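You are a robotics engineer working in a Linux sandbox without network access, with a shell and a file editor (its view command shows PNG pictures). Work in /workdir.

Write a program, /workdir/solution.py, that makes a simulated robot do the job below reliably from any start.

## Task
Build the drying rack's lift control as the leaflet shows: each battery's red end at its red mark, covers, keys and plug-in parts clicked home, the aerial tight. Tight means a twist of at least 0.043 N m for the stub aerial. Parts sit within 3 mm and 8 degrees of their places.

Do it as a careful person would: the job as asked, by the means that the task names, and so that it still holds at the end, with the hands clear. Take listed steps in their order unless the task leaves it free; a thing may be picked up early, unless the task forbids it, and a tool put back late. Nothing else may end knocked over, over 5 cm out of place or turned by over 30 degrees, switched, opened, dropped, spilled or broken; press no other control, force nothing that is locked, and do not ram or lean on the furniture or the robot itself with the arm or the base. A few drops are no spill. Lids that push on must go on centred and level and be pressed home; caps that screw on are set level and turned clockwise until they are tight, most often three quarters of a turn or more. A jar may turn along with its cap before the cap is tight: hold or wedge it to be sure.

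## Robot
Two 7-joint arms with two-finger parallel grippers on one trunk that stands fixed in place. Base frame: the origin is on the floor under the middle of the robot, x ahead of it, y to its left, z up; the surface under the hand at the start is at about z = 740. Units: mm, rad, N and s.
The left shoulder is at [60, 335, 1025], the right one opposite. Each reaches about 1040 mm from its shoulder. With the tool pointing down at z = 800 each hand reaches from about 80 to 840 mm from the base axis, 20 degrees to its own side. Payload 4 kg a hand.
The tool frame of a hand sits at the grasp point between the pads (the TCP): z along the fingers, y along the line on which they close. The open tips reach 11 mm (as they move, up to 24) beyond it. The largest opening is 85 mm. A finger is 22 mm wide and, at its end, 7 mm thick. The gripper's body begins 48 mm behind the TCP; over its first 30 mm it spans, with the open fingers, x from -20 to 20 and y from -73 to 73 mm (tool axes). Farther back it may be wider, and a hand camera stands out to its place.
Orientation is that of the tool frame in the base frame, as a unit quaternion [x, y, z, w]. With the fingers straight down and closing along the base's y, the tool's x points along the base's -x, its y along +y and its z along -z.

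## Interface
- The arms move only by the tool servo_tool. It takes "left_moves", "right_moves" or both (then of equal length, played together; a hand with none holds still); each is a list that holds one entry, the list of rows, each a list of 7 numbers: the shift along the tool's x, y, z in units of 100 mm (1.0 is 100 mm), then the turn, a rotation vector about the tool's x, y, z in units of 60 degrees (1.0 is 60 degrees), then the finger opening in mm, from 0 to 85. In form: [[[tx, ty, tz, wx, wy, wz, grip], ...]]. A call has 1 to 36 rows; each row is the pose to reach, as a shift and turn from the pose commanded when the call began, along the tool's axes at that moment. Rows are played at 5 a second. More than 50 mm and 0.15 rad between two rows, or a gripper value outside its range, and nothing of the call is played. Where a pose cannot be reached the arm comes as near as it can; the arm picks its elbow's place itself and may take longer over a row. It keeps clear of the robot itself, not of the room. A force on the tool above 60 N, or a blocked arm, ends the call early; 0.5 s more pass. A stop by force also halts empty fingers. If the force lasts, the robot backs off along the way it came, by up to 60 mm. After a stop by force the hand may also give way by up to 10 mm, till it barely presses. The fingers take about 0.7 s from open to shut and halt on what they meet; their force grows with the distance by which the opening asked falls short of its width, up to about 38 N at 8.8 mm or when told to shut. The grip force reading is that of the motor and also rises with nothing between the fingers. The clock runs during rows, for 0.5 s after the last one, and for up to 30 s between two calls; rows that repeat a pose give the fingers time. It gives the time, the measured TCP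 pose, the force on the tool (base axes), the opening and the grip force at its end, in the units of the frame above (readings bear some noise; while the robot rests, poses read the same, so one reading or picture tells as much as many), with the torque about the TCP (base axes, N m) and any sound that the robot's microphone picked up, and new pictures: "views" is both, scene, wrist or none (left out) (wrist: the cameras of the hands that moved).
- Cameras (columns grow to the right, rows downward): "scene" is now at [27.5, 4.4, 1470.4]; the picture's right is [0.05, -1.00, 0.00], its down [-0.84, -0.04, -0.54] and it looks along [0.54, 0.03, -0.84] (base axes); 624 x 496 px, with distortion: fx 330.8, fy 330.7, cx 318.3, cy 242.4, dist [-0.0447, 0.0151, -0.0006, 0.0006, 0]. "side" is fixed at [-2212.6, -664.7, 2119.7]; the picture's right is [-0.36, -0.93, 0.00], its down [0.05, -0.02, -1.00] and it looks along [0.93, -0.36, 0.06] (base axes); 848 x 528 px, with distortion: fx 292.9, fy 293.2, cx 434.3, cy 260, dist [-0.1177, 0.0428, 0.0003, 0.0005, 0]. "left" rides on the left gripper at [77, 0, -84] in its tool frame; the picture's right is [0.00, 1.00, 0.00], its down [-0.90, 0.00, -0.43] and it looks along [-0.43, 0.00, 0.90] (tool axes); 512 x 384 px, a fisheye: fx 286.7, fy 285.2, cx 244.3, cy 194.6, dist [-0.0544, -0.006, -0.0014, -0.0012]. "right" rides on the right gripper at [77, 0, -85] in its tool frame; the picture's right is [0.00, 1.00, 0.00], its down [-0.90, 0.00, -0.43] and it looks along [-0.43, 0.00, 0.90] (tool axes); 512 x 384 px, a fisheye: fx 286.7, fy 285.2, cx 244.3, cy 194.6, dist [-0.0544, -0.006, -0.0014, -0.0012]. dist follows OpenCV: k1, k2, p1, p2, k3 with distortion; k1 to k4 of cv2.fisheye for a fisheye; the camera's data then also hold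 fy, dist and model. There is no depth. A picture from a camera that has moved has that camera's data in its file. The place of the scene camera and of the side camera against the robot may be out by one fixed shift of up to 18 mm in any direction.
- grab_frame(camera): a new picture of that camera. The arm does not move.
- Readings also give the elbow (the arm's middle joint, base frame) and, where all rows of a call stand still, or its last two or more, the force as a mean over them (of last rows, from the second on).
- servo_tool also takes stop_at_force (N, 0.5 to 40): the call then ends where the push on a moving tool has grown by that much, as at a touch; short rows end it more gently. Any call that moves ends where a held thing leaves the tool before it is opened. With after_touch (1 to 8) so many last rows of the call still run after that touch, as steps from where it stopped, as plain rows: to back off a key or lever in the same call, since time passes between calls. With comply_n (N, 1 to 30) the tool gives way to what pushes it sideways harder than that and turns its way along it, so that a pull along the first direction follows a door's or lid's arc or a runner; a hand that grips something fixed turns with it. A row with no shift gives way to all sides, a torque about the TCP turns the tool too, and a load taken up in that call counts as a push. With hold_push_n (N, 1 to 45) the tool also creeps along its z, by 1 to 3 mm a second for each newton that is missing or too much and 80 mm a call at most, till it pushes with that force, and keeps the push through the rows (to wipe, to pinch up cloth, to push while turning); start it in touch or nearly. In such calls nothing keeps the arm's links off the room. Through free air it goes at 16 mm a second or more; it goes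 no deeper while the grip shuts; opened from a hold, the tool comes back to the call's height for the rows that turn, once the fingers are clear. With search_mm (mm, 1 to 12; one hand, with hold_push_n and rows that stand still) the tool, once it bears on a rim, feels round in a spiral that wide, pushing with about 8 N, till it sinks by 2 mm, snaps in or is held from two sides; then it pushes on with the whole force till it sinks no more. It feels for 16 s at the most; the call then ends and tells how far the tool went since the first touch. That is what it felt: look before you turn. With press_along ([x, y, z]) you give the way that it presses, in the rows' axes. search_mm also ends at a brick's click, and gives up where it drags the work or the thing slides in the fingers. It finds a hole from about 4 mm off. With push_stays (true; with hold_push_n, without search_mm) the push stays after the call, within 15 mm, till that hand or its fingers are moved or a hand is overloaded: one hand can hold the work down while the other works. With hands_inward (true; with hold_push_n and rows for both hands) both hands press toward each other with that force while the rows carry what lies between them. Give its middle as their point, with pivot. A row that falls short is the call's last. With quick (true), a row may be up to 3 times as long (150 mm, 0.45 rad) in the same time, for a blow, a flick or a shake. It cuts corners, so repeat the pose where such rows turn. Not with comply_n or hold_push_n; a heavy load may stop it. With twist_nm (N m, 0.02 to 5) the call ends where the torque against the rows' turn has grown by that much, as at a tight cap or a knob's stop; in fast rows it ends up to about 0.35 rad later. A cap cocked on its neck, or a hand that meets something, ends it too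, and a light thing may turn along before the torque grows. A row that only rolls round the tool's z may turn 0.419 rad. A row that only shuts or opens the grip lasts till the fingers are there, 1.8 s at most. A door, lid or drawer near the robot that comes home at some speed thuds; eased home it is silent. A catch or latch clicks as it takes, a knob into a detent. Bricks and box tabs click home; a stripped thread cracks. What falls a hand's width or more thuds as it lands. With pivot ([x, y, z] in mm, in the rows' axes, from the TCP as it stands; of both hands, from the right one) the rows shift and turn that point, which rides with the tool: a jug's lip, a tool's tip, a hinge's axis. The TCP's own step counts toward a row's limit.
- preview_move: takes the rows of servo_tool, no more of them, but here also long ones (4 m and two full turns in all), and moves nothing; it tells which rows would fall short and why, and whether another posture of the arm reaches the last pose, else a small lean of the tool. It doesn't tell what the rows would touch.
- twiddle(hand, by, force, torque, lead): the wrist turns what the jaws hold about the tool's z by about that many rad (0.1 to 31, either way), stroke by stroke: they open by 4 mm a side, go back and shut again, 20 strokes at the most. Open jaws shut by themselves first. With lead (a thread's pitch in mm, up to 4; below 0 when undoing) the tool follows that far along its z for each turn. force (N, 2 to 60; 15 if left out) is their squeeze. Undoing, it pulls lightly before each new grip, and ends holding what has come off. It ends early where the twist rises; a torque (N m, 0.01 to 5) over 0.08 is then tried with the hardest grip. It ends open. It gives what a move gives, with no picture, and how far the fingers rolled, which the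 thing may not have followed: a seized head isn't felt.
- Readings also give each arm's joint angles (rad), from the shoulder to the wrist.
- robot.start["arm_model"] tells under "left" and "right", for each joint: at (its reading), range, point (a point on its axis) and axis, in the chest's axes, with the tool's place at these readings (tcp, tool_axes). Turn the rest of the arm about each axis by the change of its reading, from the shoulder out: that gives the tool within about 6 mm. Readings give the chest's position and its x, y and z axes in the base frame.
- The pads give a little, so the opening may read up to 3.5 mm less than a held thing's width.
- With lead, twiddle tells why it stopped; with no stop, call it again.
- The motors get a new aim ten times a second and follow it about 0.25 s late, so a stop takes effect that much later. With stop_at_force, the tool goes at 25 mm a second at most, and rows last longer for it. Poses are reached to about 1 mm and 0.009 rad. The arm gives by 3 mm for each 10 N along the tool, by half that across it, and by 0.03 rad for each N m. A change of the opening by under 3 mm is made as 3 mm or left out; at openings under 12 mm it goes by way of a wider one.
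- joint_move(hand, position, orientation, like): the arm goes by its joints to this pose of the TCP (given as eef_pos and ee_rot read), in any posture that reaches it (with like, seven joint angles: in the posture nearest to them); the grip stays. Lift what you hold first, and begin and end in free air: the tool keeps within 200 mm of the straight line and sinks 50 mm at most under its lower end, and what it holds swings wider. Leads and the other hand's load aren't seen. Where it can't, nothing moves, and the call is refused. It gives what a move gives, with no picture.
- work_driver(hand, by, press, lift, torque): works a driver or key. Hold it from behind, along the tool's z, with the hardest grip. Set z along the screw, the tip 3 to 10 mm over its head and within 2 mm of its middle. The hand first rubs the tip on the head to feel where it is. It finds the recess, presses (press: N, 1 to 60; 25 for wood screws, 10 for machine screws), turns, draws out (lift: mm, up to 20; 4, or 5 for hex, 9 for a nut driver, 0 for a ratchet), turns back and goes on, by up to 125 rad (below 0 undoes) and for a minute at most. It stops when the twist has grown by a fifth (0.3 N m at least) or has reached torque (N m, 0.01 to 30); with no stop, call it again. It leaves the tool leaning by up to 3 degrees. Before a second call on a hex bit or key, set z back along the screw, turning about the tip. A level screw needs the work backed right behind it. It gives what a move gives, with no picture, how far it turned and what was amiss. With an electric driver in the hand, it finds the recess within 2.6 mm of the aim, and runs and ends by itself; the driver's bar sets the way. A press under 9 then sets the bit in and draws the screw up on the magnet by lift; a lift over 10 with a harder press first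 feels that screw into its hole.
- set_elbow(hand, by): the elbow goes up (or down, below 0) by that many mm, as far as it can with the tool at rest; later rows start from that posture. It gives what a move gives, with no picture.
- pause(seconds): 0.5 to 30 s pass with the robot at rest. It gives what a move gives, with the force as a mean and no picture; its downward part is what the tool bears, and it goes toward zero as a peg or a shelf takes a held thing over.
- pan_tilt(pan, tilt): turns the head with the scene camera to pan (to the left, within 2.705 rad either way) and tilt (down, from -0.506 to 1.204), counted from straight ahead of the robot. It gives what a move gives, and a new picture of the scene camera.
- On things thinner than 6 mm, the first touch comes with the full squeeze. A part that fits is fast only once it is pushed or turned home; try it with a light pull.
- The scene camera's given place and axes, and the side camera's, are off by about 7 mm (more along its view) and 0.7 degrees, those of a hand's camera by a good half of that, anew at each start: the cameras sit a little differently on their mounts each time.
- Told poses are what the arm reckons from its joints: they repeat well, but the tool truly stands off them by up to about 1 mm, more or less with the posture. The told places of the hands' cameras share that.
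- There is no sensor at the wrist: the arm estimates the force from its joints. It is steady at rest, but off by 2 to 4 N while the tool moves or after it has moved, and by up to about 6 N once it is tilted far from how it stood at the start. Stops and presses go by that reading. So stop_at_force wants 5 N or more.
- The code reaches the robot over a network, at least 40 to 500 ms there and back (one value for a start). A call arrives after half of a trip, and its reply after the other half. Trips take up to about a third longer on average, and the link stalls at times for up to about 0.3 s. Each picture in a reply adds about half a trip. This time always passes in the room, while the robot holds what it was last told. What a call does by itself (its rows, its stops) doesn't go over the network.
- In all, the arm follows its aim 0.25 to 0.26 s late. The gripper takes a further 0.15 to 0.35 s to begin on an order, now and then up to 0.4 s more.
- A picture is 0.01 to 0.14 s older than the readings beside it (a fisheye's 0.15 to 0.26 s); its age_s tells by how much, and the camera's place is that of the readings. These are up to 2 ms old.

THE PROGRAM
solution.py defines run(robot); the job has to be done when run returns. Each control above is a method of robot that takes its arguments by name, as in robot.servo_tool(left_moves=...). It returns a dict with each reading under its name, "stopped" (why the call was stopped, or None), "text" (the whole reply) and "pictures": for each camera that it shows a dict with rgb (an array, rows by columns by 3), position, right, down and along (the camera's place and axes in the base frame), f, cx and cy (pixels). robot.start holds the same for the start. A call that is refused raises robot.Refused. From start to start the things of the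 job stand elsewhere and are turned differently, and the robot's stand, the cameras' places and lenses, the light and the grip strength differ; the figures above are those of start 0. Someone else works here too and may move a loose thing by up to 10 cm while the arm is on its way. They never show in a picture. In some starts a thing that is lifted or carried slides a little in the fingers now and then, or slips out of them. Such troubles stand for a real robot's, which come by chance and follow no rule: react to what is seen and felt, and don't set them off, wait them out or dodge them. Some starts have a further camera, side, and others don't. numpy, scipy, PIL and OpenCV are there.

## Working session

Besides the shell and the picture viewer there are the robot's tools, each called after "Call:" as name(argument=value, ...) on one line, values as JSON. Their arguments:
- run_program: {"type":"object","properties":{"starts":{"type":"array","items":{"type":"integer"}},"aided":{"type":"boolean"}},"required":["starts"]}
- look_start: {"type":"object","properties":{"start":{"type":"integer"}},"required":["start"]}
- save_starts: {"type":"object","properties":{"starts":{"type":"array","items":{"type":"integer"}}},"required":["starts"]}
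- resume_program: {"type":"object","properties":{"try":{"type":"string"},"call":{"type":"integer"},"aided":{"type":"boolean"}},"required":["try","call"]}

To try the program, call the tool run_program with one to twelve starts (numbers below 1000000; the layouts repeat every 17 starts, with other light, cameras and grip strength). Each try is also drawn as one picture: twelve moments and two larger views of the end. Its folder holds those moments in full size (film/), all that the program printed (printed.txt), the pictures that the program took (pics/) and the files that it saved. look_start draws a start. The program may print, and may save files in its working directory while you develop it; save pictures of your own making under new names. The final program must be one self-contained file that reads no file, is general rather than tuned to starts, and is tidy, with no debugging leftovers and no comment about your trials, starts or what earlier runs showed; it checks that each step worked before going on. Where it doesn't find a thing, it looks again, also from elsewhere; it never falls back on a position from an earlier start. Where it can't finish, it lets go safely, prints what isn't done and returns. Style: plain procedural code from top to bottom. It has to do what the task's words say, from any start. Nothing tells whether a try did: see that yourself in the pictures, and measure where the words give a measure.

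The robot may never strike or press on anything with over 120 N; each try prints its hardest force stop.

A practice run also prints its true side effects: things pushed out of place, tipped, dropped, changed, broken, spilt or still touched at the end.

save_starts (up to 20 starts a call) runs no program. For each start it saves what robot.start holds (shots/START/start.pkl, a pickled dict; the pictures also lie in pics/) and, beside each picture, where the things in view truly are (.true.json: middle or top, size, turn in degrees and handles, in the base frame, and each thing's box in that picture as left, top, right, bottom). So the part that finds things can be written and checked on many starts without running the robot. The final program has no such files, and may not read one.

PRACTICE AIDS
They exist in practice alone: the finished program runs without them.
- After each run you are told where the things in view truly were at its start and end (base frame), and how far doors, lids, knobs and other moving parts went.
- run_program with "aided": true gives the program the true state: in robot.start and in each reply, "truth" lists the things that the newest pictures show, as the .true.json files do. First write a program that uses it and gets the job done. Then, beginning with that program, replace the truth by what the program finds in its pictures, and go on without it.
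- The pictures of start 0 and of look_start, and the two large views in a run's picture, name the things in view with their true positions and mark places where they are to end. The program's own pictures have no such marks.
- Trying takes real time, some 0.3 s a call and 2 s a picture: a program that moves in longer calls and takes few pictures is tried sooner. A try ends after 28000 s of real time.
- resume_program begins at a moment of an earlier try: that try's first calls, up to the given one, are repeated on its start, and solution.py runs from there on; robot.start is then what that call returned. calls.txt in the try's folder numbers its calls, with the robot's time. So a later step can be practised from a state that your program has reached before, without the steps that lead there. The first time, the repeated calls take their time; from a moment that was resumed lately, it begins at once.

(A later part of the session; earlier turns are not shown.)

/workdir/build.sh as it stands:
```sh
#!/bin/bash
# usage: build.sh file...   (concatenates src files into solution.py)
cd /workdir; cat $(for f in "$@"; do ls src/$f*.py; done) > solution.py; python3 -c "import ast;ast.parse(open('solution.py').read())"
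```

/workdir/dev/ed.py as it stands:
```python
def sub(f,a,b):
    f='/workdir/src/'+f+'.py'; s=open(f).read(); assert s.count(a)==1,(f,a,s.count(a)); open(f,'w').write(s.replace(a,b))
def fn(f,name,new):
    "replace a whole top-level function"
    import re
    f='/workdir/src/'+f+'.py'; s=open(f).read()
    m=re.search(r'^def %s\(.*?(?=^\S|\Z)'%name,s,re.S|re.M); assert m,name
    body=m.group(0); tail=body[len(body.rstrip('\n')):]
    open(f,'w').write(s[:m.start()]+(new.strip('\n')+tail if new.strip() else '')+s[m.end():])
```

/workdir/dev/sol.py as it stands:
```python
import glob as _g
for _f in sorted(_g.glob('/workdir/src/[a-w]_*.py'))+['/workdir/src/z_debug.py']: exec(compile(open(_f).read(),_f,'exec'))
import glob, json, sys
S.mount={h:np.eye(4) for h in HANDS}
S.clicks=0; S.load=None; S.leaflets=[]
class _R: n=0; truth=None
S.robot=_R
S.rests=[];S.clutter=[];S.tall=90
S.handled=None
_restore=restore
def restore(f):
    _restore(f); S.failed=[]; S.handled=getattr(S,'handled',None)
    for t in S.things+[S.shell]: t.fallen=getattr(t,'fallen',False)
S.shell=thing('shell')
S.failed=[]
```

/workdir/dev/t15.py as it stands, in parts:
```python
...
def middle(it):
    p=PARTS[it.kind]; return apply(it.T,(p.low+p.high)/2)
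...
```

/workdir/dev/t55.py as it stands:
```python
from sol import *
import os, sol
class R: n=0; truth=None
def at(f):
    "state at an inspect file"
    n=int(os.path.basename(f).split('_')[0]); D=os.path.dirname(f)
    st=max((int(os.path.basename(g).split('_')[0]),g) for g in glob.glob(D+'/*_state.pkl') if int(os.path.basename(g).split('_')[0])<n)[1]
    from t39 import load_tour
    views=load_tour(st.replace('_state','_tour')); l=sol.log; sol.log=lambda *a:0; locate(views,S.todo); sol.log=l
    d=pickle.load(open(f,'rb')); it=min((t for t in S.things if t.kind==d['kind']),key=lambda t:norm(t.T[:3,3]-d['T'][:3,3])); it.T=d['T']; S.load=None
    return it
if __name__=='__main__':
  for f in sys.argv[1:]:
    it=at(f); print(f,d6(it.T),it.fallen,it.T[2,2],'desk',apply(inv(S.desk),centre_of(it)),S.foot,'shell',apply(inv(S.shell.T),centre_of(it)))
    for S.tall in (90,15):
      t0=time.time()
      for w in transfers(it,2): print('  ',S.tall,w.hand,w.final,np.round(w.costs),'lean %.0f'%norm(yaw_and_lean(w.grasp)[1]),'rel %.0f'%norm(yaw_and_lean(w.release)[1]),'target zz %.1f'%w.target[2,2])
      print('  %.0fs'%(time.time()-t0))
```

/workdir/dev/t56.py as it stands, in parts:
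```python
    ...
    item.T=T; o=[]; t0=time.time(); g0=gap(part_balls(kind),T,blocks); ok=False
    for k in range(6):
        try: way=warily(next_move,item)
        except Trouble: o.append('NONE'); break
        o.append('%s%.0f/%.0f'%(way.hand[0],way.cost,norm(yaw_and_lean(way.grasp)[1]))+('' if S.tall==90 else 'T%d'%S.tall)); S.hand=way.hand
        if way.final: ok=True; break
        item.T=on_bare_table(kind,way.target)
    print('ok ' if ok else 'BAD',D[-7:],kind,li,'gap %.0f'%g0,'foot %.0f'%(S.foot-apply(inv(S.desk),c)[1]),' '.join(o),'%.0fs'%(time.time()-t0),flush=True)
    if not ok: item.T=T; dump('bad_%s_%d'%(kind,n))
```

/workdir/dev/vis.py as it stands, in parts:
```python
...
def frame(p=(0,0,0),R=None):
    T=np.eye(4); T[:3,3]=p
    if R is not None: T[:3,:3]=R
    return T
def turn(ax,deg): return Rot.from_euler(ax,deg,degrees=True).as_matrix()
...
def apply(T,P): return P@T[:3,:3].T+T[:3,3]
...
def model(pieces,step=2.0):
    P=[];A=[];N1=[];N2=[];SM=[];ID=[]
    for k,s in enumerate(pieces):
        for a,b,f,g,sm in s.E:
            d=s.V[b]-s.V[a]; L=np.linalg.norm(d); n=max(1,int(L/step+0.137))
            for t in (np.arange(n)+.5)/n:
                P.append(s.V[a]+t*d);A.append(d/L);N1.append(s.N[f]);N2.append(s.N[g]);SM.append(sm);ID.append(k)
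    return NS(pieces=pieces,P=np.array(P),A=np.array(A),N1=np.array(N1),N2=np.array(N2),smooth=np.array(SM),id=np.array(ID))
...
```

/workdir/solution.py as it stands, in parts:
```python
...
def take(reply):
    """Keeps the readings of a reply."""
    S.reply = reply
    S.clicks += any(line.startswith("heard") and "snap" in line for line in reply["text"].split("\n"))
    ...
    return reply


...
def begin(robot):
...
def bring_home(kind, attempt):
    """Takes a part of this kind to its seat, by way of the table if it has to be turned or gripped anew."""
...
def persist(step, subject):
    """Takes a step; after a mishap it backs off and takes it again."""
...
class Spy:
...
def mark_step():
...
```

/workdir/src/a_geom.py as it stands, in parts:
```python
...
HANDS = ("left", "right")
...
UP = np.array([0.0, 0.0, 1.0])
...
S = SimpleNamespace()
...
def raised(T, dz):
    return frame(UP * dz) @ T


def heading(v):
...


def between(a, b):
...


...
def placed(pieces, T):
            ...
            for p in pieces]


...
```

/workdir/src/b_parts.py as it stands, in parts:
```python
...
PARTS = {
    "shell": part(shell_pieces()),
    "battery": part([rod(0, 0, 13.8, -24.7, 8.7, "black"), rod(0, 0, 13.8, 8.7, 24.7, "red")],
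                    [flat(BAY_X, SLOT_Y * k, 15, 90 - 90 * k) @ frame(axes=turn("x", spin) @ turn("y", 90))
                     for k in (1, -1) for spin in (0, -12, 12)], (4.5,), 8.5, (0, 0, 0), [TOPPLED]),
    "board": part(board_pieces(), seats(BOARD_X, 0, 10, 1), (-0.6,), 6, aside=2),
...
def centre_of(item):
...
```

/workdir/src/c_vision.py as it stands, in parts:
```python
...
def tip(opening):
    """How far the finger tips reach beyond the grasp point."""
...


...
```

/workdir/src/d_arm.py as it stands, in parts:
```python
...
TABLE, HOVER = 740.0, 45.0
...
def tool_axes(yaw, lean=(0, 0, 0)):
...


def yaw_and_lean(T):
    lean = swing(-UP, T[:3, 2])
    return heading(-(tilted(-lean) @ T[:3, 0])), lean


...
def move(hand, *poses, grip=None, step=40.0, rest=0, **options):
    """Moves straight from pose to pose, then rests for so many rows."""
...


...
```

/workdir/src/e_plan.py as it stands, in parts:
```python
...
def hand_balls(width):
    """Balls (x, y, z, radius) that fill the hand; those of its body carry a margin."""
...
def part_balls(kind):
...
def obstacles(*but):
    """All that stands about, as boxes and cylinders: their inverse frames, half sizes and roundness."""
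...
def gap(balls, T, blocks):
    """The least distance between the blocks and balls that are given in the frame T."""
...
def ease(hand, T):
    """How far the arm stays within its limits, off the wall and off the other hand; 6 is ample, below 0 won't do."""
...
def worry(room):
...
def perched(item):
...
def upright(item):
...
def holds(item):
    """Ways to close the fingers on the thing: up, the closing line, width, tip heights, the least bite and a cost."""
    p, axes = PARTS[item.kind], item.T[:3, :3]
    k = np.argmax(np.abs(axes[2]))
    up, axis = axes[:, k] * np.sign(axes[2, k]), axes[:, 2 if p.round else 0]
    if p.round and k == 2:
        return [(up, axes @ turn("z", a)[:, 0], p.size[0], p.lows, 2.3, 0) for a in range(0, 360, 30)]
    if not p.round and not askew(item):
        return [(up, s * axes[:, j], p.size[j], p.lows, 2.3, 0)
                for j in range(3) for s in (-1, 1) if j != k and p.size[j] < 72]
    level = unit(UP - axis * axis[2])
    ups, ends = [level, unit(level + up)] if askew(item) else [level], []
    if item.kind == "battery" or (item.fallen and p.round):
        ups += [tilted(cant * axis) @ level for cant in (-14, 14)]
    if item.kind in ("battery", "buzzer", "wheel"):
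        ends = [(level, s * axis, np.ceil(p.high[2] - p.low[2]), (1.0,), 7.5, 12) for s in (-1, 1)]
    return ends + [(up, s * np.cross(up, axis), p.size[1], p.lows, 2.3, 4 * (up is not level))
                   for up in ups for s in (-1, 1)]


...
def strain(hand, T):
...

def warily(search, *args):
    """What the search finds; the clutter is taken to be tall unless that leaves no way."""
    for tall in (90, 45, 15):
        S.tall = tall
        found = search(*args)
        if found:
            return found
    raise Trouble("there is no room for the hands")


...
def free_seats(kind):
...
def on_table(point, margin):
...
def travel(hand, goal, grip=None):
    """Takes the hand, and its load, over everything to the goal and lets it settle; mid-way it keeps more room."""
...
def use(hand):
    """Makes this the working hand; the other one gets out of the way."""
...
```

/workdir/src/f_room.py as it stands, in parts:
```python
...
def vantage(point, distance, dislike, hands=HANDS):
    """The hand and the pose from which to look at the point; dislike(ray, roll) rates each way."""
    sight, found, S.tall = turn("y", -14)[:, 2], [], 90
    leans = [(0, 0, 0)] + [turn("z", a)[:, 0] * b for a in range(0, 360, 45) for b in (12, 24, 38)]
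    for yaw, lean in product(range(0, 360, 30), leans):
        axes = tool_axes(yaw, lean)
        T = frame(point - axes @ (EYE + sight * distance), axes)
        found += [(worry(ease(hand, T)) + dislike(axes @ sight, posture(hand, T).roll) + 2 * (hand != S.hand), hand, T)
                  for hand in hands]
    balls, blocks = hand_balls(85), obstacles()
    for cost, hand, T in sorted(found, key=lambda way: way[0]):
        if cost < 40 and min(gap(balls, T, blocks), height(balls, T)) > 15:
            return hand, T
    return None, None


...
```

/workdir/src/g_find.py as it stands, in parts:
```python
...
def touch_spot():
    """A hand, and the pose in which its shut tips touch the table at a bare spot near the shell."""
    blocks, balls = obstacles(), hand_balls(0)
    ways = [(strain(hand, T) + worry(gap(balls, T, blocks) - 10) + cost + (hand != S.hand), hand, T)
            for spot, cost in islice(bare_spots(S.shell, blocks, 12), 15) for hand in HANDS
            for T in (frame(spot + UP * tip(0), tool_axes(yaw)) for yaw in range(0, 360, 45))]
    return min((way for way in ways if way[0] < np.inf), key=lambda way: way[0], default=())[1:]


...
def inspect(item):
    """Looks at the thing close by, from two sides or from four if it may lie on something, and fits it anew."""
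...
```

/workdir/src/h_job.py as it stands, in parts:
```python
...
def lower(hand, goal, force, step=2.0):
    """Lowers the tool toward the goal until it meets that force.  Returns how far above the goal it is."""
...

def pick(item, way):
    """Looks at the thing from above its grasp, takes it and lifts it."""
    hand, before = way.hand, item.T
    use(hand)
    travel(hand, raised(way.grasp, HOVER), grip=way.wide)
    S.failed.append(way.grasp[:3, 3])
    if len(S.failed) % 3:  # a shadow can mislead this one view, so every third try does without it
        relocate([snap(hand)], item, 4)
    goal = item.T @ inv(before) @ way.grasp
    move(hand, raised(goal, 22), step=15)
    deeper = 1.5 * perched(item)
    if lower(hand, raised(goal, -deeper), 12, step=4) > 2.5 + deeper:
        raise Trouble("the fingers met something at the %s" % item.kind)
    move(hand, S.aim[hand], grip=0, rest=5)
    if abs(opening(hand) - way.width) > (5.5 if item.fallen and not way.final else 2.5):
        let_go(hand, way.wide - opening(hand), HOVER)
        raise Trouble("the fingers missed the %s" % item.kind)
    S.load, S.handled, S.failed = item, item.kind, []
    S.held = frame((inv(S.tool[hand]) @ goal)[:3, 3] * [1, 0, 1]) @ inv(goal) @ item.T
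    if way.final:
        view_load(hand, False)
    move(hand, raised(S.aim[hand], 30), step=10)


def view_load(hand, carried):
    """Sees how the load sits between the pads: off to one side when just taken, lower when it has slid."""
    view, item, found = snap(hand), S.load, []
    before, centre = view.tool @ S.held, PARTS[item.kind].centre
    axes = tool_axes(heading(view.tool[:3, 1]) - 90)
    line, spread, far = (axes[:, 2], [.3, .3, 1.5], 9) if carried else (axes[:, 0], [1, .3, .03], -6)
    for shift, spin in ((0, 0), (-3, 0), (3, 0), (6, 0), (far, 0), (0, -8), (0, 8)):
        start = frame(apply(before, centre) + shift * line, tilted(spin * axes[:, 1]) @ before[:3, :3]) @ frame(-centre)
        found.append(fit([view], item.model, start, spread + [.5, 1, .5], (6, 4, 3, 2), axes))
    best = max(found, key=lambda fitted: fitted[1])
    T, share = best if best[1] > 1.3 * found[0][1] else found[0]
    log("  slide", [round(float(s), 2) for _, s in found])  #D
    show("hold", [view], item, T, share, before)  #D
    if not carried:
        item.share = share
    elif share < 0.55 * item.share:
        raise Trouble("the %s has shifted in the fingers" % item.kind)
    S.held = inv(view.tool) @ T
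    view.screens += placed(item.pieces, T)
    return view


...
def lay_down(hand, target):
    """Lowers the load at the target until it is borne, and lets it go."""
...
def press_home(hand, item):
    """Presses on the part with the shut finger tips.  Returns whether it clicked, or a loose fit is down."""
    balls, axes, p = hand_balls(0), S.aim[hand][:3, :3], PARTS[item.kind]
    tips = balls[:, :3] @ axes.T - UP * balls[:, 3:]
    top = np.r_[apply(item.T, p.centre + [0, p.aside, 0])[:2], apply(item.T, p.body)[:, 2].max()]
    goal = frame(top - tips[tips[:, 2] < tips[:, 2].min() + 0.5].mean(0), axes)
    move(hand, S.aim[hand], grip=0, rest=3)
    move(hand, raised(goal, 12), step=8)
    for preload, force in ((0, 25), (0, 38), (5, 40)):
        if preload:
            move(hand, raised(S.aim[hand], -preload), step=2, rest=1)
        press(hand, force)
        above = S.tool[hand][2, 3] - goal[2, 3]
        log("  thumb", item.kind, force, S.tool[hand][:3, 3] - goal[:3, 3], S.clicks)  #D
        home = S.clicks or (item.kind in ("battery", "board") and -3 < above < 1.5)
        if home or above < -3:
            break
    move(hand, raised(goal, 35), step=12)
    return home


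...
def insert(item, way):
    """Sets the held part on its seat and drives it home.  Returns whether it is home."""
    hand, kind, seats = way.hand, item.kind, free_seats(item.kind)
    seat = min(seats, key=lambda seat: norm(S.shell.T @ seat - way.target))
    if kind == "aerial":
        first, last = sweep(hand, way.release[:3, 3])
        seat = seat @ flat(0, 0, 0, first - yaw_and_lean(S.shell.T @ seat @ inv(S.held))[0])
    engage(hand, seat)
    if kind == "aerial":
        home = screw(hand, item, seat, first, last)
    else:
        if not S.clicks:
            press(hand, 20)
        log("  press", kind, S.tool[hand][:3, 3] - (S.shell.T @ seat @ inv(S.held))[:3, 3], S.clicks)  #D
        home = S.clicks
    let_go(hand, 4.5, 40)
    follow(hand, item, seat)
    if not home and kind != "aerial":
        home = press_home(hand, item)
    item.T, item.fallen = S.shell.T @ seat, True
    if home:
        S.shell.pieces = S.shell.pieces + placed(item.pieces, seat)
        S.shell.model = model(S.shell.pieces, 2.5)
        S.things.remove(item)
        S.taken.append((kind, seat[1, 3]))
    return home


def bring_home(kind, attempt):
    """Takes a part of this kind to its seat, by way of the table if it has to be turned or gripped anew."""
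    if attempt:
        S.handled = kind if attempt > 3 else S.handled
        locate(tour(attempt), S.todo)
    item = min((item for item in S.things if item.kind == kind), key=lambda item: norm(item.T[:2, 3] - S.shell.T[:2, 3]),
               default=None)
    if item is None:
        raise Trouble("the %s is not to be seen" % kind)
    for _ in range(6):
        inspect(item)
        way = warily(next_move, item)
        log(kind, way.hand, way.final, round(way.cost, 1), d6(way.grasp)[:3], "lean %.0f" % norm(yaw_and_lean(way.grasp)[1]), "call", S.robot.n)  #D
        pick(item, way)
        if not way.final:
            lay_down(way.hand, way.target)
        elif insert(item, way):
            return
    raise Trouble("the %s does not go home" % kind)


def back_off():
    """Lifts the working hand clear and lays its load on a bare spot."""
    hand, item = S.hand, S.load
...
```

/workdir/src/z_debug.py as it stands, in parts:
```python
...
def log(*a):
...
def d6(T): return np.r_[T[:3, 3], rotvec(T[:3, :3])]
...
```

```bash
cd /workdir/dev; export OMP_NUM_THREADS=1 OPENBLAS_NUM_THREADS=1
cat > e66.py <<'EOF'
from ed import *
sub('e_plan','''or (item.fallen and p.round):''','''or (p.round and perched(item)):''')
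sub('e_plan','''def warily(''','''def way_out(item):
    """For a thing that is hemmed in: a hand, the pose with its shut tips on the thing, and a shift toward free space."""
    blocks, centre, ways = obstacles(item), centre_of(item), []
    top = np.r_[centre[:2], apply(item.T, PARTS[item.kind].body)[:, 2].max() + tip(0)]
    for bearing in range(0, 360, 15):
        line = turn("z", bearing)[:, 0]
        room = sum(np.clip(gap(part_balls(item.kind), frame(d * line) @ item.T, blocks), -10, 25) * 15 / d
                   for d in (15, 40, 90))
        for hand, yaw, ahead in product(HANDS, (bearing, bearing + 180), (0, 3, 6)):
            T = frame(top + ahead * line, tool_axes(yaw))
            cost = strain(hand, T) + worry(gap(hand_balls(0), T, blocks) + 1) / 3 + ahead / 2 - room
            if cost < np.inf and on_table(centre + 15 * line, 30):
                ways.append((cost, hand, T, (15 - ahead) * line))
    return min(ways, key=lambda way: way[0], default=())[1:]


def warily(''')
sub('h_job','''def view_load(''','''def drag(item):
    """Draws a thing a little way out of a tight spot, with the finger tips on its top."""
    hand, T, shift = warily(way_out, item)
    log("drag", item.kind, hand, d6(T), shift)  #D
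    use(hand)
    travel(hand, raised(T, 20), grip=0)
    lower(hand, raised(T, -12), 6, step=1)
    move(hand, frame(shift) @ S.aim[hand], step=2, rest=2)
    move(hand, raised(S.aim[hand], HOVER), step=8)
    item.T, item.fallen = frame(0.7 * shift) @ item.T, True


def view_load(''')
sub('h_job','''    item.T, item.fallen = S.shell.T @ seat, True
    if home:
        S.shell.pieces = S.shell.pieces + placed(item.pieces, seat)
        S.shell.model = model(S.shell.pieces, 2.5)
        S.things.remove(item)
        S.taken.append((kind, seat[1, 3]))
    return home
''','''    item.T, item.fallen = S.shell.T @ seat, True
    return home


def nearest_seat(kind, T):
    return min(free_seats(kind), key=lambda seat: norm(S.shell.T @ seat - T))


def lodged(item):
    """Whether the part has sunk some way into its seat; pulling it out could lift the shell."""
    p, seat = PARTS[item.kind], S.shell.T @ nearest_seat(item.kind, item.T)
    off, k = centre_of(item) - apply(seat, p.centre), 2 * p.round
    return norm(off[:2]) < 3 and off[2] < p.entry - 2 and between(item.T[:3, k], seat[:3, k]) < 16 and upright(item)


def finish(item, way):
    """Presses a lodged part home where it is.  Returns whether it is home."""
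    use(way.hand)
    travel(way.hand, raised(way.grasp, HOVER), grip=0)
    item.T = S.shell.T @ nearest_seat(item.kind, item.T)
    return press_home(way.hand, item)


def build_in(item):
    """From now on the part counts as a piece of the shell."""
    seat = nearest_seat(item.kind, item.T)
    S.shell.pieces = S.shell.pieces + placed(item.pieces, seat)
    S.shell.model = model(S.shell.pieces, 2.5)
    S.things.remove(item)
    S.taken.append((item.kind, seat[1, 3]))
    S.clicks = 0
''')
sub('h_job','''    hand, kind, seats = way.hand, item.kind, free_seats(item.kind)
    seat = min(seats, key=lambda seat: norm(S.shell.T @ seat - way.target))
''','''    hand, kind, seat = way.hand, item.kind, nearest_seat(item.kind, way.target)
''')
sub('h_job','''    for _ in range(6):
        inspect(item)
        way = warily(next_move, item)
''','''    for k in range(6):
        inspect(item)
        try:
            way = warily(next_move, item)
        except Trouble:
            if not attempt:
                raise
            drag(item)
            continue
''')
sub('h_job','''        pick(item, way)
        if not way.final:
            lay_down(way.hand, way.target)
        elif insert(item, way):
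            return
''','''        if k == 0 and kind != "aerial" and lodged(item):
            home = finish(item, way)
        else:
            pick(item, way)
            home = insert(item, way) if way.final else lay_down(way.hand, way.target)
        if home:
            return build_in(item)
''')
EOF
python3 e66.py
cat > t60.py <<'EOF'
from t55 import *
for f in sys.argv[1:]:
    it=at(f); t0=time.time(); print(f[-36:],'shell',apply(inv(S.shell.T),centre_of(it)),'lodged',lodged(it))
    try: h,T,s=warily(way_out,it); print('   ',h,S.tall,s@S.shell.T[:3,:3],'%.0fs'%(time.time()-t0))
    except Trouble: print('   NONE')
EOF
python3 t60.py ../runs/040_start89/359_inspect_board.pkl ../runs/040_start68/754_inspect_aerial.pkl ../runs/040_start76/828_inspect_wheel.pkl ../runs/040_start91/409_inspect_buzzer.pkl ../runs/039_start82/2005_inspect_radio.pkl ../runs/040_start73/139_inspect_battery.pkl ../runs/040_start84/150_inspect_battery.pkl $(ls ../runs/040_start89/*inspect_battery.pkl | sed -n 3p); cat ../src/x0_common.py | head -30
```

```text
ns/040_start89/359_inspect_board.pkl shell [ 23.78 -57.4   13.85] lodged False
    right 90 [15.   -0.36  0.  ] 0s
s/040_start68/754_inspect_aerial.pkl shell [-29.45 -41.73   9.97] lodged False
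    left 90 [  1.57 -14.92   0.  ] 0s
ns/040_start76/828_inspect_wheel.pkl shell [76.73 39.92  7.11] lodged False
   NONE
s/040_start91/409_inspect_buzzer.pkl shell [30.58 -1.24 20.25] lodged False
    left 90 [  3.8  -14.51  -0.  ] 0s
s/039_start82/2005_inspect_radio.pkl shell [27.87 74.94  4.69] lodged False
    left 15 [-4.22 -7.95 -0.  ] 0s
/040_start73/139_inspect_battery.pkl shell [-64.35 -12.53  19.14] lodged True
    left 90 [  0.36 -15.     0.  ] 0s
/040_start84/150_inspect_battery.pkl shell [-64.56 -12.1   16.88] lodged True
    left 90 [ -3.47 -14.59  -0.  ] 0s
/040_start89/187_inspect_battery.pkl shell [-64.54 -11.61  18.54] lodged True
    left 90 [ -3.71 -14.53  -0.  ] 0s

def setup0(robot):
    begin(Spy(robot))
    S.mount = {"left": nudge(np.r_[-3.458, -4.223, 5.476, -1.043, 0.249, -0.470]), "right": nudge(np.r_[1.333, -4.160, -2.814, 0.031, -0.304, 0.665])}
    S.grip = {h: (85. if opening(h) > 80 else 0.) for h in HANDS}
    S.table = 740.; S.n = 0
def shot(hand, name=None):
    r = S.robot.grab_frame(camera=hand); v = make_view(hand, r["pictures"][hand], S.tool[hand], opening(hand)); v.truth = r.get("truth") or []
    if name: keep(name, v, truth=v.truth)
    return v
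def truth_of(v, kind, near=None):
    L = [true_frame(t) for t in v.truth if TRUE_KIND.get(t["name"]) == kind]
    return min(L, key=lambda T: norm(T[:2, 3] - near[:2]) if near is not None else 0)
def over(hand, T, z=830., grip=None):
    a = S.aim[hand].copy(); a[2, 3] = max(z, a[2, 3]); b = T.copy(); b[2, 3] = max(z, T[2, 3])
    move(hand, a, b, T, grip=grip, rest=2)
FLAT = [3, 3, .7, .2, .2, 3]
def xpick(hand, kind, near, yaw, width, low, name, point=(0, 0, 0), axis=0):
    """yaw: rough tool yaw; part axis index that the tool x follows"""
    over(hand, frame([*near, 815], tool_axes(yaw)), grip=width + 14)
    v = shot(hand, name + "_look"); T = truth_of(v, kind, np.array(near))
    if kind not in ("battery",) and T[2, 2] > .9: T[2, 3] = 740
    T, q = fit([v], MODELS[kind], T, FLAT); say(name, "fit", d6(T), q)
    if axis is not None: yaw += wrap(heading(T[:3, axis]) - yaw, 180 if kind not in KEY_COLOURS else 90)
    p = apply(T, np.array(point, float)); G = frame([p[0], p[1], 740 + low + tip(width)], tool_axes(yaw))
    move(hand, raised(G, 25), rest=1); move(hand, G, step=8, rest=2); state(hand, "down")
    move(hand, G, grip=0, rest=6); state(hand, "shut")
    H = inv(S.tool[hand]) @ T
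    move(hand, raised(G, 60), step=20, rest=2)
    v = shot(hand, name + "_held"); T2, q = fit([v], MODELS[kind], S.tool[hand] @ H, [1, 1, .4, 1, 1, 1])
```

```bash
cd /workdir/dev; export OMP_NUM_THREADS=1 OPENBLAS_NUM_THREADS=1
cat > t61.py <<'EOF'
from t55 import *
it=at(sys.argv[1]); S.tall=15; blocks=obstacles(it); centre=centre_of(it); top = np.r_[centre[:2], apply(it.T, PARTS[it.kind].body)[:, 2].max() + tip(0)]
print(apply(inv(S.desk),centre),S.foot)
for bearing in range(0,360,30):
    line=turn('z',bearing)[:,0]
    print(bearing,[round(gap(part_balls(it.kind), frame(d * line) @ it.T, blocks)) for d in (5,15,40)],[[round(gap(hand_balls(0),frame(top+a*line,tool_axes(y)),blocks),1) for a in (0,6)] for y in (bearing,bearing+180)],[[round(ease(h,frame(top,tool_axes(y)))) for h in HANDS] for y in (bearing,bearing+180)])
EOF
python3 t61.py ../runs/040_start76/828_inspect_wheel.pkl | sed 's/np.float64//g'
```

```text
[511.04 257.     7.2 ] 316.78383797157335
0 [3, 11, 15] [[(-3.2), (1.3)], [(-3.2), (1.3)]] [[-5, -4], [-5, -4]]
30 [4, 14, 5] [[(-0.6), (5.2)], [(-0.6), (-0.3)]] [[-5, -5], [-5, -4]]
60 [4, 14, 5] [[(-0.8), (5.0)], [(-0.8), (-0.3)]] [[-5, -4], [-5, -4]]
90 [3, 10, 15] [[(-3.5), (0.6)], [(-3.5), (0.6)]] [[-5, -4], [-5, -4]]
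120 [1, 3, 8] [[(-3.4), (-2.1)], [(-3.4), (-2.1)]] [[-5, -4], [-5, -4]]
150 [-2, -4, -4] [[(-3.6), (-5.5)], [(-3.6), (-5.5)]] [[-5, -4], [-6, -4]]
180 [-4, -4, -4] [[(-3.2), (-7.2)], [(-3.2), (-7.2)]] [[-5, -4], [-5, -4]]
210 [-4, -4, -4] [[(-0.6), (-6.5)], [(-0.6), (-6.5)]] [[-5, -4], [-5, -5]]
240 [-4, -4, -4] [[(-0.8), (-6.5)], [(-0.8), (-6.5)]] [[-5, -4], [-5, -4]]
270 [-4, -4, -4] [[(-3.5), (-7.2)], [(-3.5), (-7.2)]] [[-5, -4], [-5, -4]]
300 [-2, -4, 6] [[(-3.4), (-4.7)], [(-3.4), (-4.7)]] [[-5, -4], [-5, -4]]
330 [1, 4, 15] [[(-3.6), (-1.8)], [(-3.6), (-1.8)]] [[-6, -4], [-5, -4]]
```

```bash
cd /workdir/dev; export OMP_NUM_THREADS=1 OPENBLAS_NUM_THREADS=1
cat > e67.py <<'EOF'
from ed import *
fn('e_plan','way_out','''
def tips_on(item, aside, axes):
    """The pose with these axes in which the shut finger tips touch the thing's top, so far aside from its middle."""
    top = np.r_[centre_of(item)[:2], apply(item.T, PARTS[item.kind].body)[:, 2].max()] + aside
    tips = hand_balls(0)[:, :3] @ axes.T - UP * hand_balls(0)[:, 3:]
    return frame(top - tips[tips[:, 2] < tips[:, 2].min() + 0.5].mean(0), axes)


def way_out(item):
    """For a thing that is hemmed in: a hand, the pose with its shut tips on the thing, and a shift toward free space."""
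    blocks, ways = obstacles(item), []

    def room(line):
        gaps = [gap(part_balls(item.kind), frame(d * line) @ item.T, blocks) for d in (15, 40, 90)]
        return on_table(centre_of(item) + 15 * line, 30), np.clip(gaps, -10, 25) @ [6, 2, 1]

    line = max((turn("z", bearing)[:, 0] for bearing in range(0, 360, 15)), key=room)
    for yaw, lean, ahead in product(range(0, 360, 45), leans_of(10, 20), (0, 3, 6)):
        T, shift = tips_on(item, ahead * line, tool_axes(heading(line) + yaw, lean)), (15 - ahead) * line
        clear = min(gap(hand_balls(0), pose, blocks) for pose in (T, frame(shift) @ T))
        cost = worry(clear + 1) / 3 + ahead / 2 + norm(lean) / 2 + 4 * (yaw % 180 > 0)
        ways += [(cost + strain(hand, T), hand, T, shift) for hand in HANDS]
    return cheapest(ways)


def cheapest(ways):
    """Of ways that begin with their cost, the rest of the best one; nothing if none will do."""
    return min((way for way in ways if way[0] < np.inf), key=lambda way: way[0], default=())[1:]
''')
sub('g_find','''    return min((way for way in ways if way[0] < np.inf), key=lambda way: way[0], default=())[1:]
''','''    return cheapest(ways)
''')
sub('d_arm','''def yaw_and_lean(''','''def leans_of(*angles):
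    """No lean, and leans by these angles to eight sides."""
    return [np.zeros(3)] + [turn("z", side)[:, 0] * angle for side in range(0, 360, 45) for angle in angles]


def yaw_and_lean(''')
sub('f_room','''    leans = [(0, 0, 0)] + [turn("z", a)[:, 0] * b for a in range(0, 360, 45) for b in (12, 24, 38)]
    for yaw, lean in product(range(0, 360, 30), leans):''','''    for yaw, lean in product(range(0, 360, 30), leans_of(12, 24, 38)):''')
sub('h_job','''    balls, axes, p = hand_balls(0), S.aim[hand][:3, :3], PARTS[item.kind]
    tips = balls[:, :3] @ axes.T - UP * balls[:, 3:]
    top = np.r_[apply(item.T, p.centre + [0, p.aside, 0])[:2], apply(item.T, p.body)[:, 2].max()]
    goal = frame(top - tips[tips[:, 2] < tips[:, 2].min() + 0.5].mean(0), axes)
''','''    goal = tips_on(item, PARTS[item.kind].aside * item.T[:3, 1], S.aim[hand][:3, :3])
''')
EOF
python3 e67.py
python3 t60.py ../runs/040_start89/359_inspect_board.pkl ../runs/040_start68/754_inspect_aerial.pkl ../runs/040_start76/828_inspect_wheel.pkl ../runs/040_start91/409_inspect_buzzer.pkl ../runs/039_start82/2005_inspect_radio.pkl; ls ../runs/040_start{89,68,76,73}/*_state.pkl ../runs/039_start82/*_state.pkl | tr '\n' ' '
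```

```text
ns/040_start89/359_inspect_board.pkl shell [ 23.78 -57.4   13.85] lodged False
    right 90 [15.   -0.36  0.  ] 0s
s/040_start68/754_inspect_aerial.pkl shell [-29.45 -41.73   9.97] lodged False
    left 90 [  1.57 -14.92   0.  ] 0s
ns/040_start76/828_inspect_wheel.pkl shell [76.73 39.92  7.11] lodged False
    left 90 [ 3.19 14.66 -0.  ] 0s
s/040_start91/409_inspect_buzzer.pkl shell [30.58 -1.24 20.25] lodged False
    left 90 [  3.8  -14.51  -0.  ] 0s
s/039_start82/2005_inspect_radio.pkl shell [27.87 74.94  4.69] lodged False
    left 90 [ 0.32 -8.99 -0.  ] 0s
../runs/039_start82/1185_state.pkl ../runs/039_start82/136_state.pkl ../runs/039_start82/1435_state.pkl ../runs/039_start82/1508_state.pkl ../runs/039_start82/1609_state.pkl ../runs/039_start82/1674_state.pkl ../runs/039_start82/1732_state.pkl ../runs/039_start82/1792_state.pkl ../runs/039_start82/1855_state.pkl ../runs/039_start82/1920_state.pkl ../runs/039_start82/1983_state.pkl ../runs/039_start82/307_state.pkl ../runs/039_start82/374_state.pkl ../runs/039_start82/465_state.pkl ../runs/039_start82/695_state.pkl ../runs/039_start82/944_state.pkl ../runs/040_start68/1046_state.pkl ../runs/040_start68/1112_state.pkl ../runs/040_start68/204_state.pkl ../runs/040_start68/294_state.pkl ../runs/040_start68/429_state.pkl ../runs/040_start68/549_state.pkl ../runs/040_start68/732_state.pkl ../runs/040_start68/798_state.pkl ../runs/040_start68/857_state.pkl ../runs/040_start68/917_state.pkl ../runs/040_start68/978_state.pkl ../runs/040_start73/130_state.pkl ../runs/040_start73/195_state.pkl ../runs/040_start73/284_state.pkl ../runs/040_start73/358_state.pkl ../runs/040_start73/448_state.pkl ../runs/040_start73/518_state.pkl ../runs/040_start73/574_state.pkl ../runs/040_start76/113_state.pkl ../runs/040_start76/1232_state.pkl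 ../runs/040_start76/1429_state.pkl ../runs/040_start76/265_state.pkl ../runs/040_start76/358_state.pkl ../runs/040_start76/447_state.pkl ../runs/040_start76/604_state.pkl ../runs/040_start76/810_state.pkl ../runs/040_start76/867_state.pkl ../runs/040_start76/918_state.pkl ../runs/040_start76/970_state.pkl ../runs/040_start89/174_state.pkl ../runs/040_start89/251_state.pkl ../runs/040_start89/349_state.pkl ../runs/040_start89/395_state.pkl ../runs/040_start89/444_state.pkl ../runs/040_start89/499_state.pkl ../runs/040_start89/546_state.pkl ../runs/040_start89/604_state.pkl ../runs/040_start89/652_state.pkl 
```

```bash
cd /workdir; cat > dev/mkresume.py <<'EOF'
"mkresume.py NSTEPS STATE.pkl... -> src/x8_exp.py (practice only: carries saved states for resume_program)"
import sys,zlib,base64
blobs=[base64.b64encode(zlib.compress(open(f,'rb').read())).decode() for f in sys.argv[2:]]
open('/workdir/src/x8_exp.py','w').write('''

# ---- practice: go on from a saved state
BLOBS = %r
def run(robot):
    import zlib, base64
    robot = Spy(robot); begin(robot)
    d = min((pickle.loads(zlib.decompress(base64.b64decode(b))) for b in BLOBS), key=lambda d: sum(norm(d["tool"][h] - S.tool[h]) for h in HANDS) + abs(d["reply"]["clock"] - S.reply["clock"]) / 10)
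    vars(S).update(d); take(robot.start); S.aim = dict(S.tool); S.clicks = 0
    try:
        persist(lambda kind, attempt: bring_home(kind, attempt + 1), S.todo[0]); S.todo.pop(0)
        for _ in range(%d):
            if S.todo: mark_step(); persist(bring_home, S.todo[0]); S.todo.pop(0)
    except Trouble as t: print("Stopped", t)
    print("left", S.todo, "calls", robot.n)
'''%(blobs,int(sys.argv[1])))
EOF
python3 dev/mkresume.py 0 runs/040_start73/130_state.pkl runs/040_start89/349_state.pkl runs/040_start68/732_state.pkl runs/040_start89/174_state.pkl runs/040_start76/810_state.pkl; ./build.sh a_ b_ c_ d_ e_ f_ g_ h_ z_ x8_; ls -la solution.py
```

```text
-rw-r--r-- 1 agent agent 893373 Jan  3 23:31 solution.py
```

Call:
resume_program(try="040_start73", call=130, aided=true)

```text
start 73: the program crashed; ended at 441 s after 67 calls; force stops 0; side effects: none; picture: runs/041_start73/film.png
truly, at the start (base frame, mm): control back shell middle [552.0, -4.0, 748.0], turned -31.0 degrees; battery middle [378.0, 130.0, 751.0], turned -41.0 degrees; battery middle [469.0, 122.0, 747.0], turned 118.0 degrees; circuit board middle [272.0, 48.0, 758.0], turned 46.0 degrees; radio module middle [385.0, 225.0, 745.0], turned -140.0 degrees; buzzer middle [423.0, -42.0, 745.0], turned -94.0 degrees; control face plate middle [451.0, -112.0, 749.0], turned -129.0 degrees; battery cover middle [681.0, -147.0, 749.0], turned 86.0 degrees; dimmer wheel middle [549.0, -115.0, 747.0], turned 45.0 degrees; stub aerial middle [561.0, -188.0, 748.0], turned -142.0 degrees; green key cap middle [533.0, -264.0, 748.0], turned 75.0 degrees; red key cap middle [382.0, -63.0, 748.0], turned -39.0 degrees; blue key cap middle [649.0, -229.0, 748.0], turned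 147.0 degrees; yellow key cap middle [423.0, 16.0, 748.0], turned -30.0 degrees; control leaflet middle [636.0, 120.0, 887.0], turned -45.0 degrees; battery rest middle [393.0, 147.0, 743.0], turned -41.0 degrees
truly, at the end (base frame, mm): control back shell middle [552.0, -4.0, 748.0], turned -31.0 degrees; battery middle [378.0, 130.0, 751.0], turned -41.0 degrees; battery middle [490.0, 20.0, 756.0], turned 148.0 degrees; circuit board middle [272.0, 48.0, 758.0], turned 46.0 degrees; radio module middle [385.0, 225.0, 745.0], turned -140.0 degrees; buzzer middle [423.0, -42.0, 745.0], turned -94.0 degrees; control face plate middle [451.0, -112.0, 749.0], turned -129.0 degrees; battery cover middle [681.0, -147.0, 749.0], turned 86.0 degrees; dimmer wheel middle [549.0, -115.0, 747.0], turned 45.0 degrees; stub aerial middle [561.0, -188.0, 748.0], turned -142.0 degrees; green key cap middle [533.0, -264.0, 748.0], turned 75.0 degrees; red key cap middle [382.0, -63.0, 748.0], turned -39.0 degrees; blue key cap middle [649.0, -229.0, 748.0], turned 147.0 degrees; yellow key cap middle [423.0, 16.0, 748.0], turned -30.0 degrees; control leaflet middle [636.0, 120.0, 887.0], turned -45.0 degrees; board rest middle [343.0, 74.0, 744.0], turned -45.0 degrees
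Traceback (most recent call last):
  File "solution.py", line 1791, in run
    persist(lambda kind, attempt: bring_home(kind, attempt + 1), S.todo[0]); S.todo.pop(0)
    ~~~~~~~^^^^^^^^^^^^^^^^^^^^^^^^^^^^^^^^^^^^^^^^^^^^^^^^^^^^^^^^^^^^^^^^
  File "solution.py", line 1648, in persist
    return step(subject, attempt)
  File "solution.py", line 1791, in <lambda>
    persist(lambda kind, attempt: bring_home(kind, attempt + 1), S.todo[0]); S.todo.pop(0)
                                  ~~~~~~~~~~^^^^^^^^^^^^^^^^^^^
  File "solution.py", line 1626, in bring_home
    return build_in(item)
  File "solution.py", line 1596, in build_in
    S.things.remove(item)
    ~~~~~~~~~~~~~~~^^^^^^
ValueError: The truth value of an array with more than one element is ambiguous. Use a.any() or a.all()
```

Call:
resume_program(try="040_start89", call=349, aided=true)

```text
start 89: the program ran to its end; ended at 4826 s after 1244 calls; force stops 0; side effects: none; picture: runs/042_start89/film.png
truly, at the start (base frame, mm): control back shell middle [616.0, 8.0, 748.0], turned -46.0 degrees; battery middle [523.0, 158.0, 751.0], turned -37.0 degrees; battery middle [550.0, 193.0, 751.0], turned -37.0 degrees; circuit board middle [418.0, 55.0, 760.0], turned -115.0 degrees; radio module middle [344.0, 109.0, 745.0], turned 22.0 degrees; buzzer middle [470.0, 198.0, 745.0], turned 57.0 degrees; control face plate middle [555.0, -97.0, 749.0], turned 119.0 degrees; battery cover middle [795.0, -163.0, 749.0], turned -156.0 degrees; dimmer wheel middle [694.0, -109.0, 747.0], turned -55.0 degrees; stub aerial middle [667.0, -180.0, 748.0], turned -80.0 degrees; green key cap middle [720.0, -218.0, 748.0], turned -113.0 degrees; red key cap middle [464.0, -22.0, 748.0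], turned -122.0 degrees; blue key cap middle [503.0, -161.0, 748.0], turned 4.0 degrees; yellow key cap middle [667.0, -322.0, 748.0], turned 60.0 degrees; battery rest middle [537.0, 175.0, 743.0], turned -37.0 degrees; board rest middle [414.0, 74.0, 744.0], turned -45.0 degrees
truly, at the end (base frame, mm): control back shell middle [610.0, 1.0, 748.0], turned -44.0 degrees; battery middle [572.0, 55.0, 755.0], turned -44.0 degrees; battery middle [554.0, 38.0, 755.0], turned 136.0 degrees; circuit board middle [596.0, -90.0, 753.0], turned -55.0 degrees; buzzer middle [470.0, 198.0, 745.0], turned 57.0 degrees; control face plate middle [542.0, -110.0, 749.0], turned 125.0 degrees; battery cover middle [795.0, -163.0, 749.0], turned -156.0 degrees; dimmer wheel middle [694.0, -109.0, 747.0], turned -55.0 degrees; stub aerial middle [667.0, -180.0, 748.0], turned -80.0 degrees; green key cap middle [720.0, -218.0, 748.0], turned -113.0 degrees; red key cap middle [464.0, -22.0, 748.0], turned -122.0 degrees; blue key cap middle [503.0, -161.0, 748.0], turned 4.0 degrees; yellow key cap middle [667.0, -322.0, 748.0], turned 60.0 degrees; control leaflet middle [772.0, 45.0, 887.0], turned -46.0 degrees; board rest middle [412.0, 75.0, 744.0], turned -45.0 degrees; large gear middle [767.0, -301.0, 744.0], turned -45.0 degrees
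Trying again, as the board does not go home.
Trying again, as the board does not go home.
Trying again, as there is no room for the hands.
Trying again, as the board does not go home.
Trying again, as the board does not go home.
Trying again, as the board does not go home.
Trying again, as the board does not go home.
Trying again, as the board does not go home.
Stopped eight attempts have failed
left ['board', 'buzzer', 'radio', 'cover', 'plate', 'aerial', 'wheel', 'green', 'yellow', 'red', 'blue'] calls 1244
```

Call:
resume_program(try="040_start68", call=732, aided=true)

```text
start 68: the program ran to its end; ended at 3033 s after 447 calls; force stops 0; side effects: none; picture: runs/043_start68/film.png
truly, at the start (base frame, mm): control back shell middle [583.0, 55.0, 748.0], turned -52.0 degrees; battery middle [371.0, 180.0, 747.0], turned 112.0 degrees; battery middle [501.0, 151.0, 747.0], turned 48.0 degrees; circuit board middle [327.0, 49.0, 753.0], turned -59.0 degrees; radio module middle [442.0, -130.0, 745.0], turned -6.0 degrees; buzzer middle [385.0, -53.0, 745.0], turned 7.0 degrees; control face plate middle [486.0, -63.0, 749.0], turned -39.0 degrees; battery cover middle [743.0, -134.0, 749.0], turned 75.0 degrees; dimmer wheel middle [598.0, -154.0, 747.0], turned 104.0 degrees; stub aerial middle [642.0, -104.0, 748.0], turned 97.0 degrees; green key cap middle [455.0, 63.0, 748.0], turned 70.0 degrees; red key cap middle [715.0, -35.0, 748.0], turned 31.0 degrees; blue key cap middle [541.0, -172.0, 748.0], turned -97.0 degrees; yellow key cap middle [564.0, -251.0, 748.0], turned -38.0 degrees; control leaflet middle [678.0, 140.0, 887.0], turned -45.0 degrees; battery rest middle [444.0, 189.0, 743.0], turned -45.0 degrees
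truly, at the end (base frame, mm): control back shell middle [593.0, 61.0, 748.0], turned -55.0 degrees; circuit board middle [613.0, 33.0, 763.0], turned -54.0 degrees; control face plate middle [613.0, 33.0, 759.0], turned -55.0 degrees; battery cover middle [555.0, 115.0, 759.0], turned 125.0 degrees; dimmer wheel middle [598.0, -154.0, 747.0], turned 104.0 degrees; stub aerial middle [600.0, 73.0, 792.0], turned -77.0 degrees; green key cap middle [455.0, 63.0, 748.0], turned 70.0 degrees; red key cap middle [715.0, -35.0, 748.0], turned 31.0 degrees; blue key cap middle [541.0, -172.0, 748.0], turned -97.0 degrees; yellow key cap middle [564.0, -251.0, 748.0], turned -38.0 degrees; control leaflet middle [678.0, 141.0, 887.0], turned -45.0 degrees; battery rest middle [444.0, 189.0, 743.0], turned -45.0 degrees; board rest middle [378.0, 109.0, 744.0], turned -44.0 degrees; cable drum middle [806.0, -191.0, 757.0], turned -45.0 degrees
Trying again, as the aerial does not go home.
left ['wheel', 'green', 'yellow', 'red', 'blue'] calls 447
```

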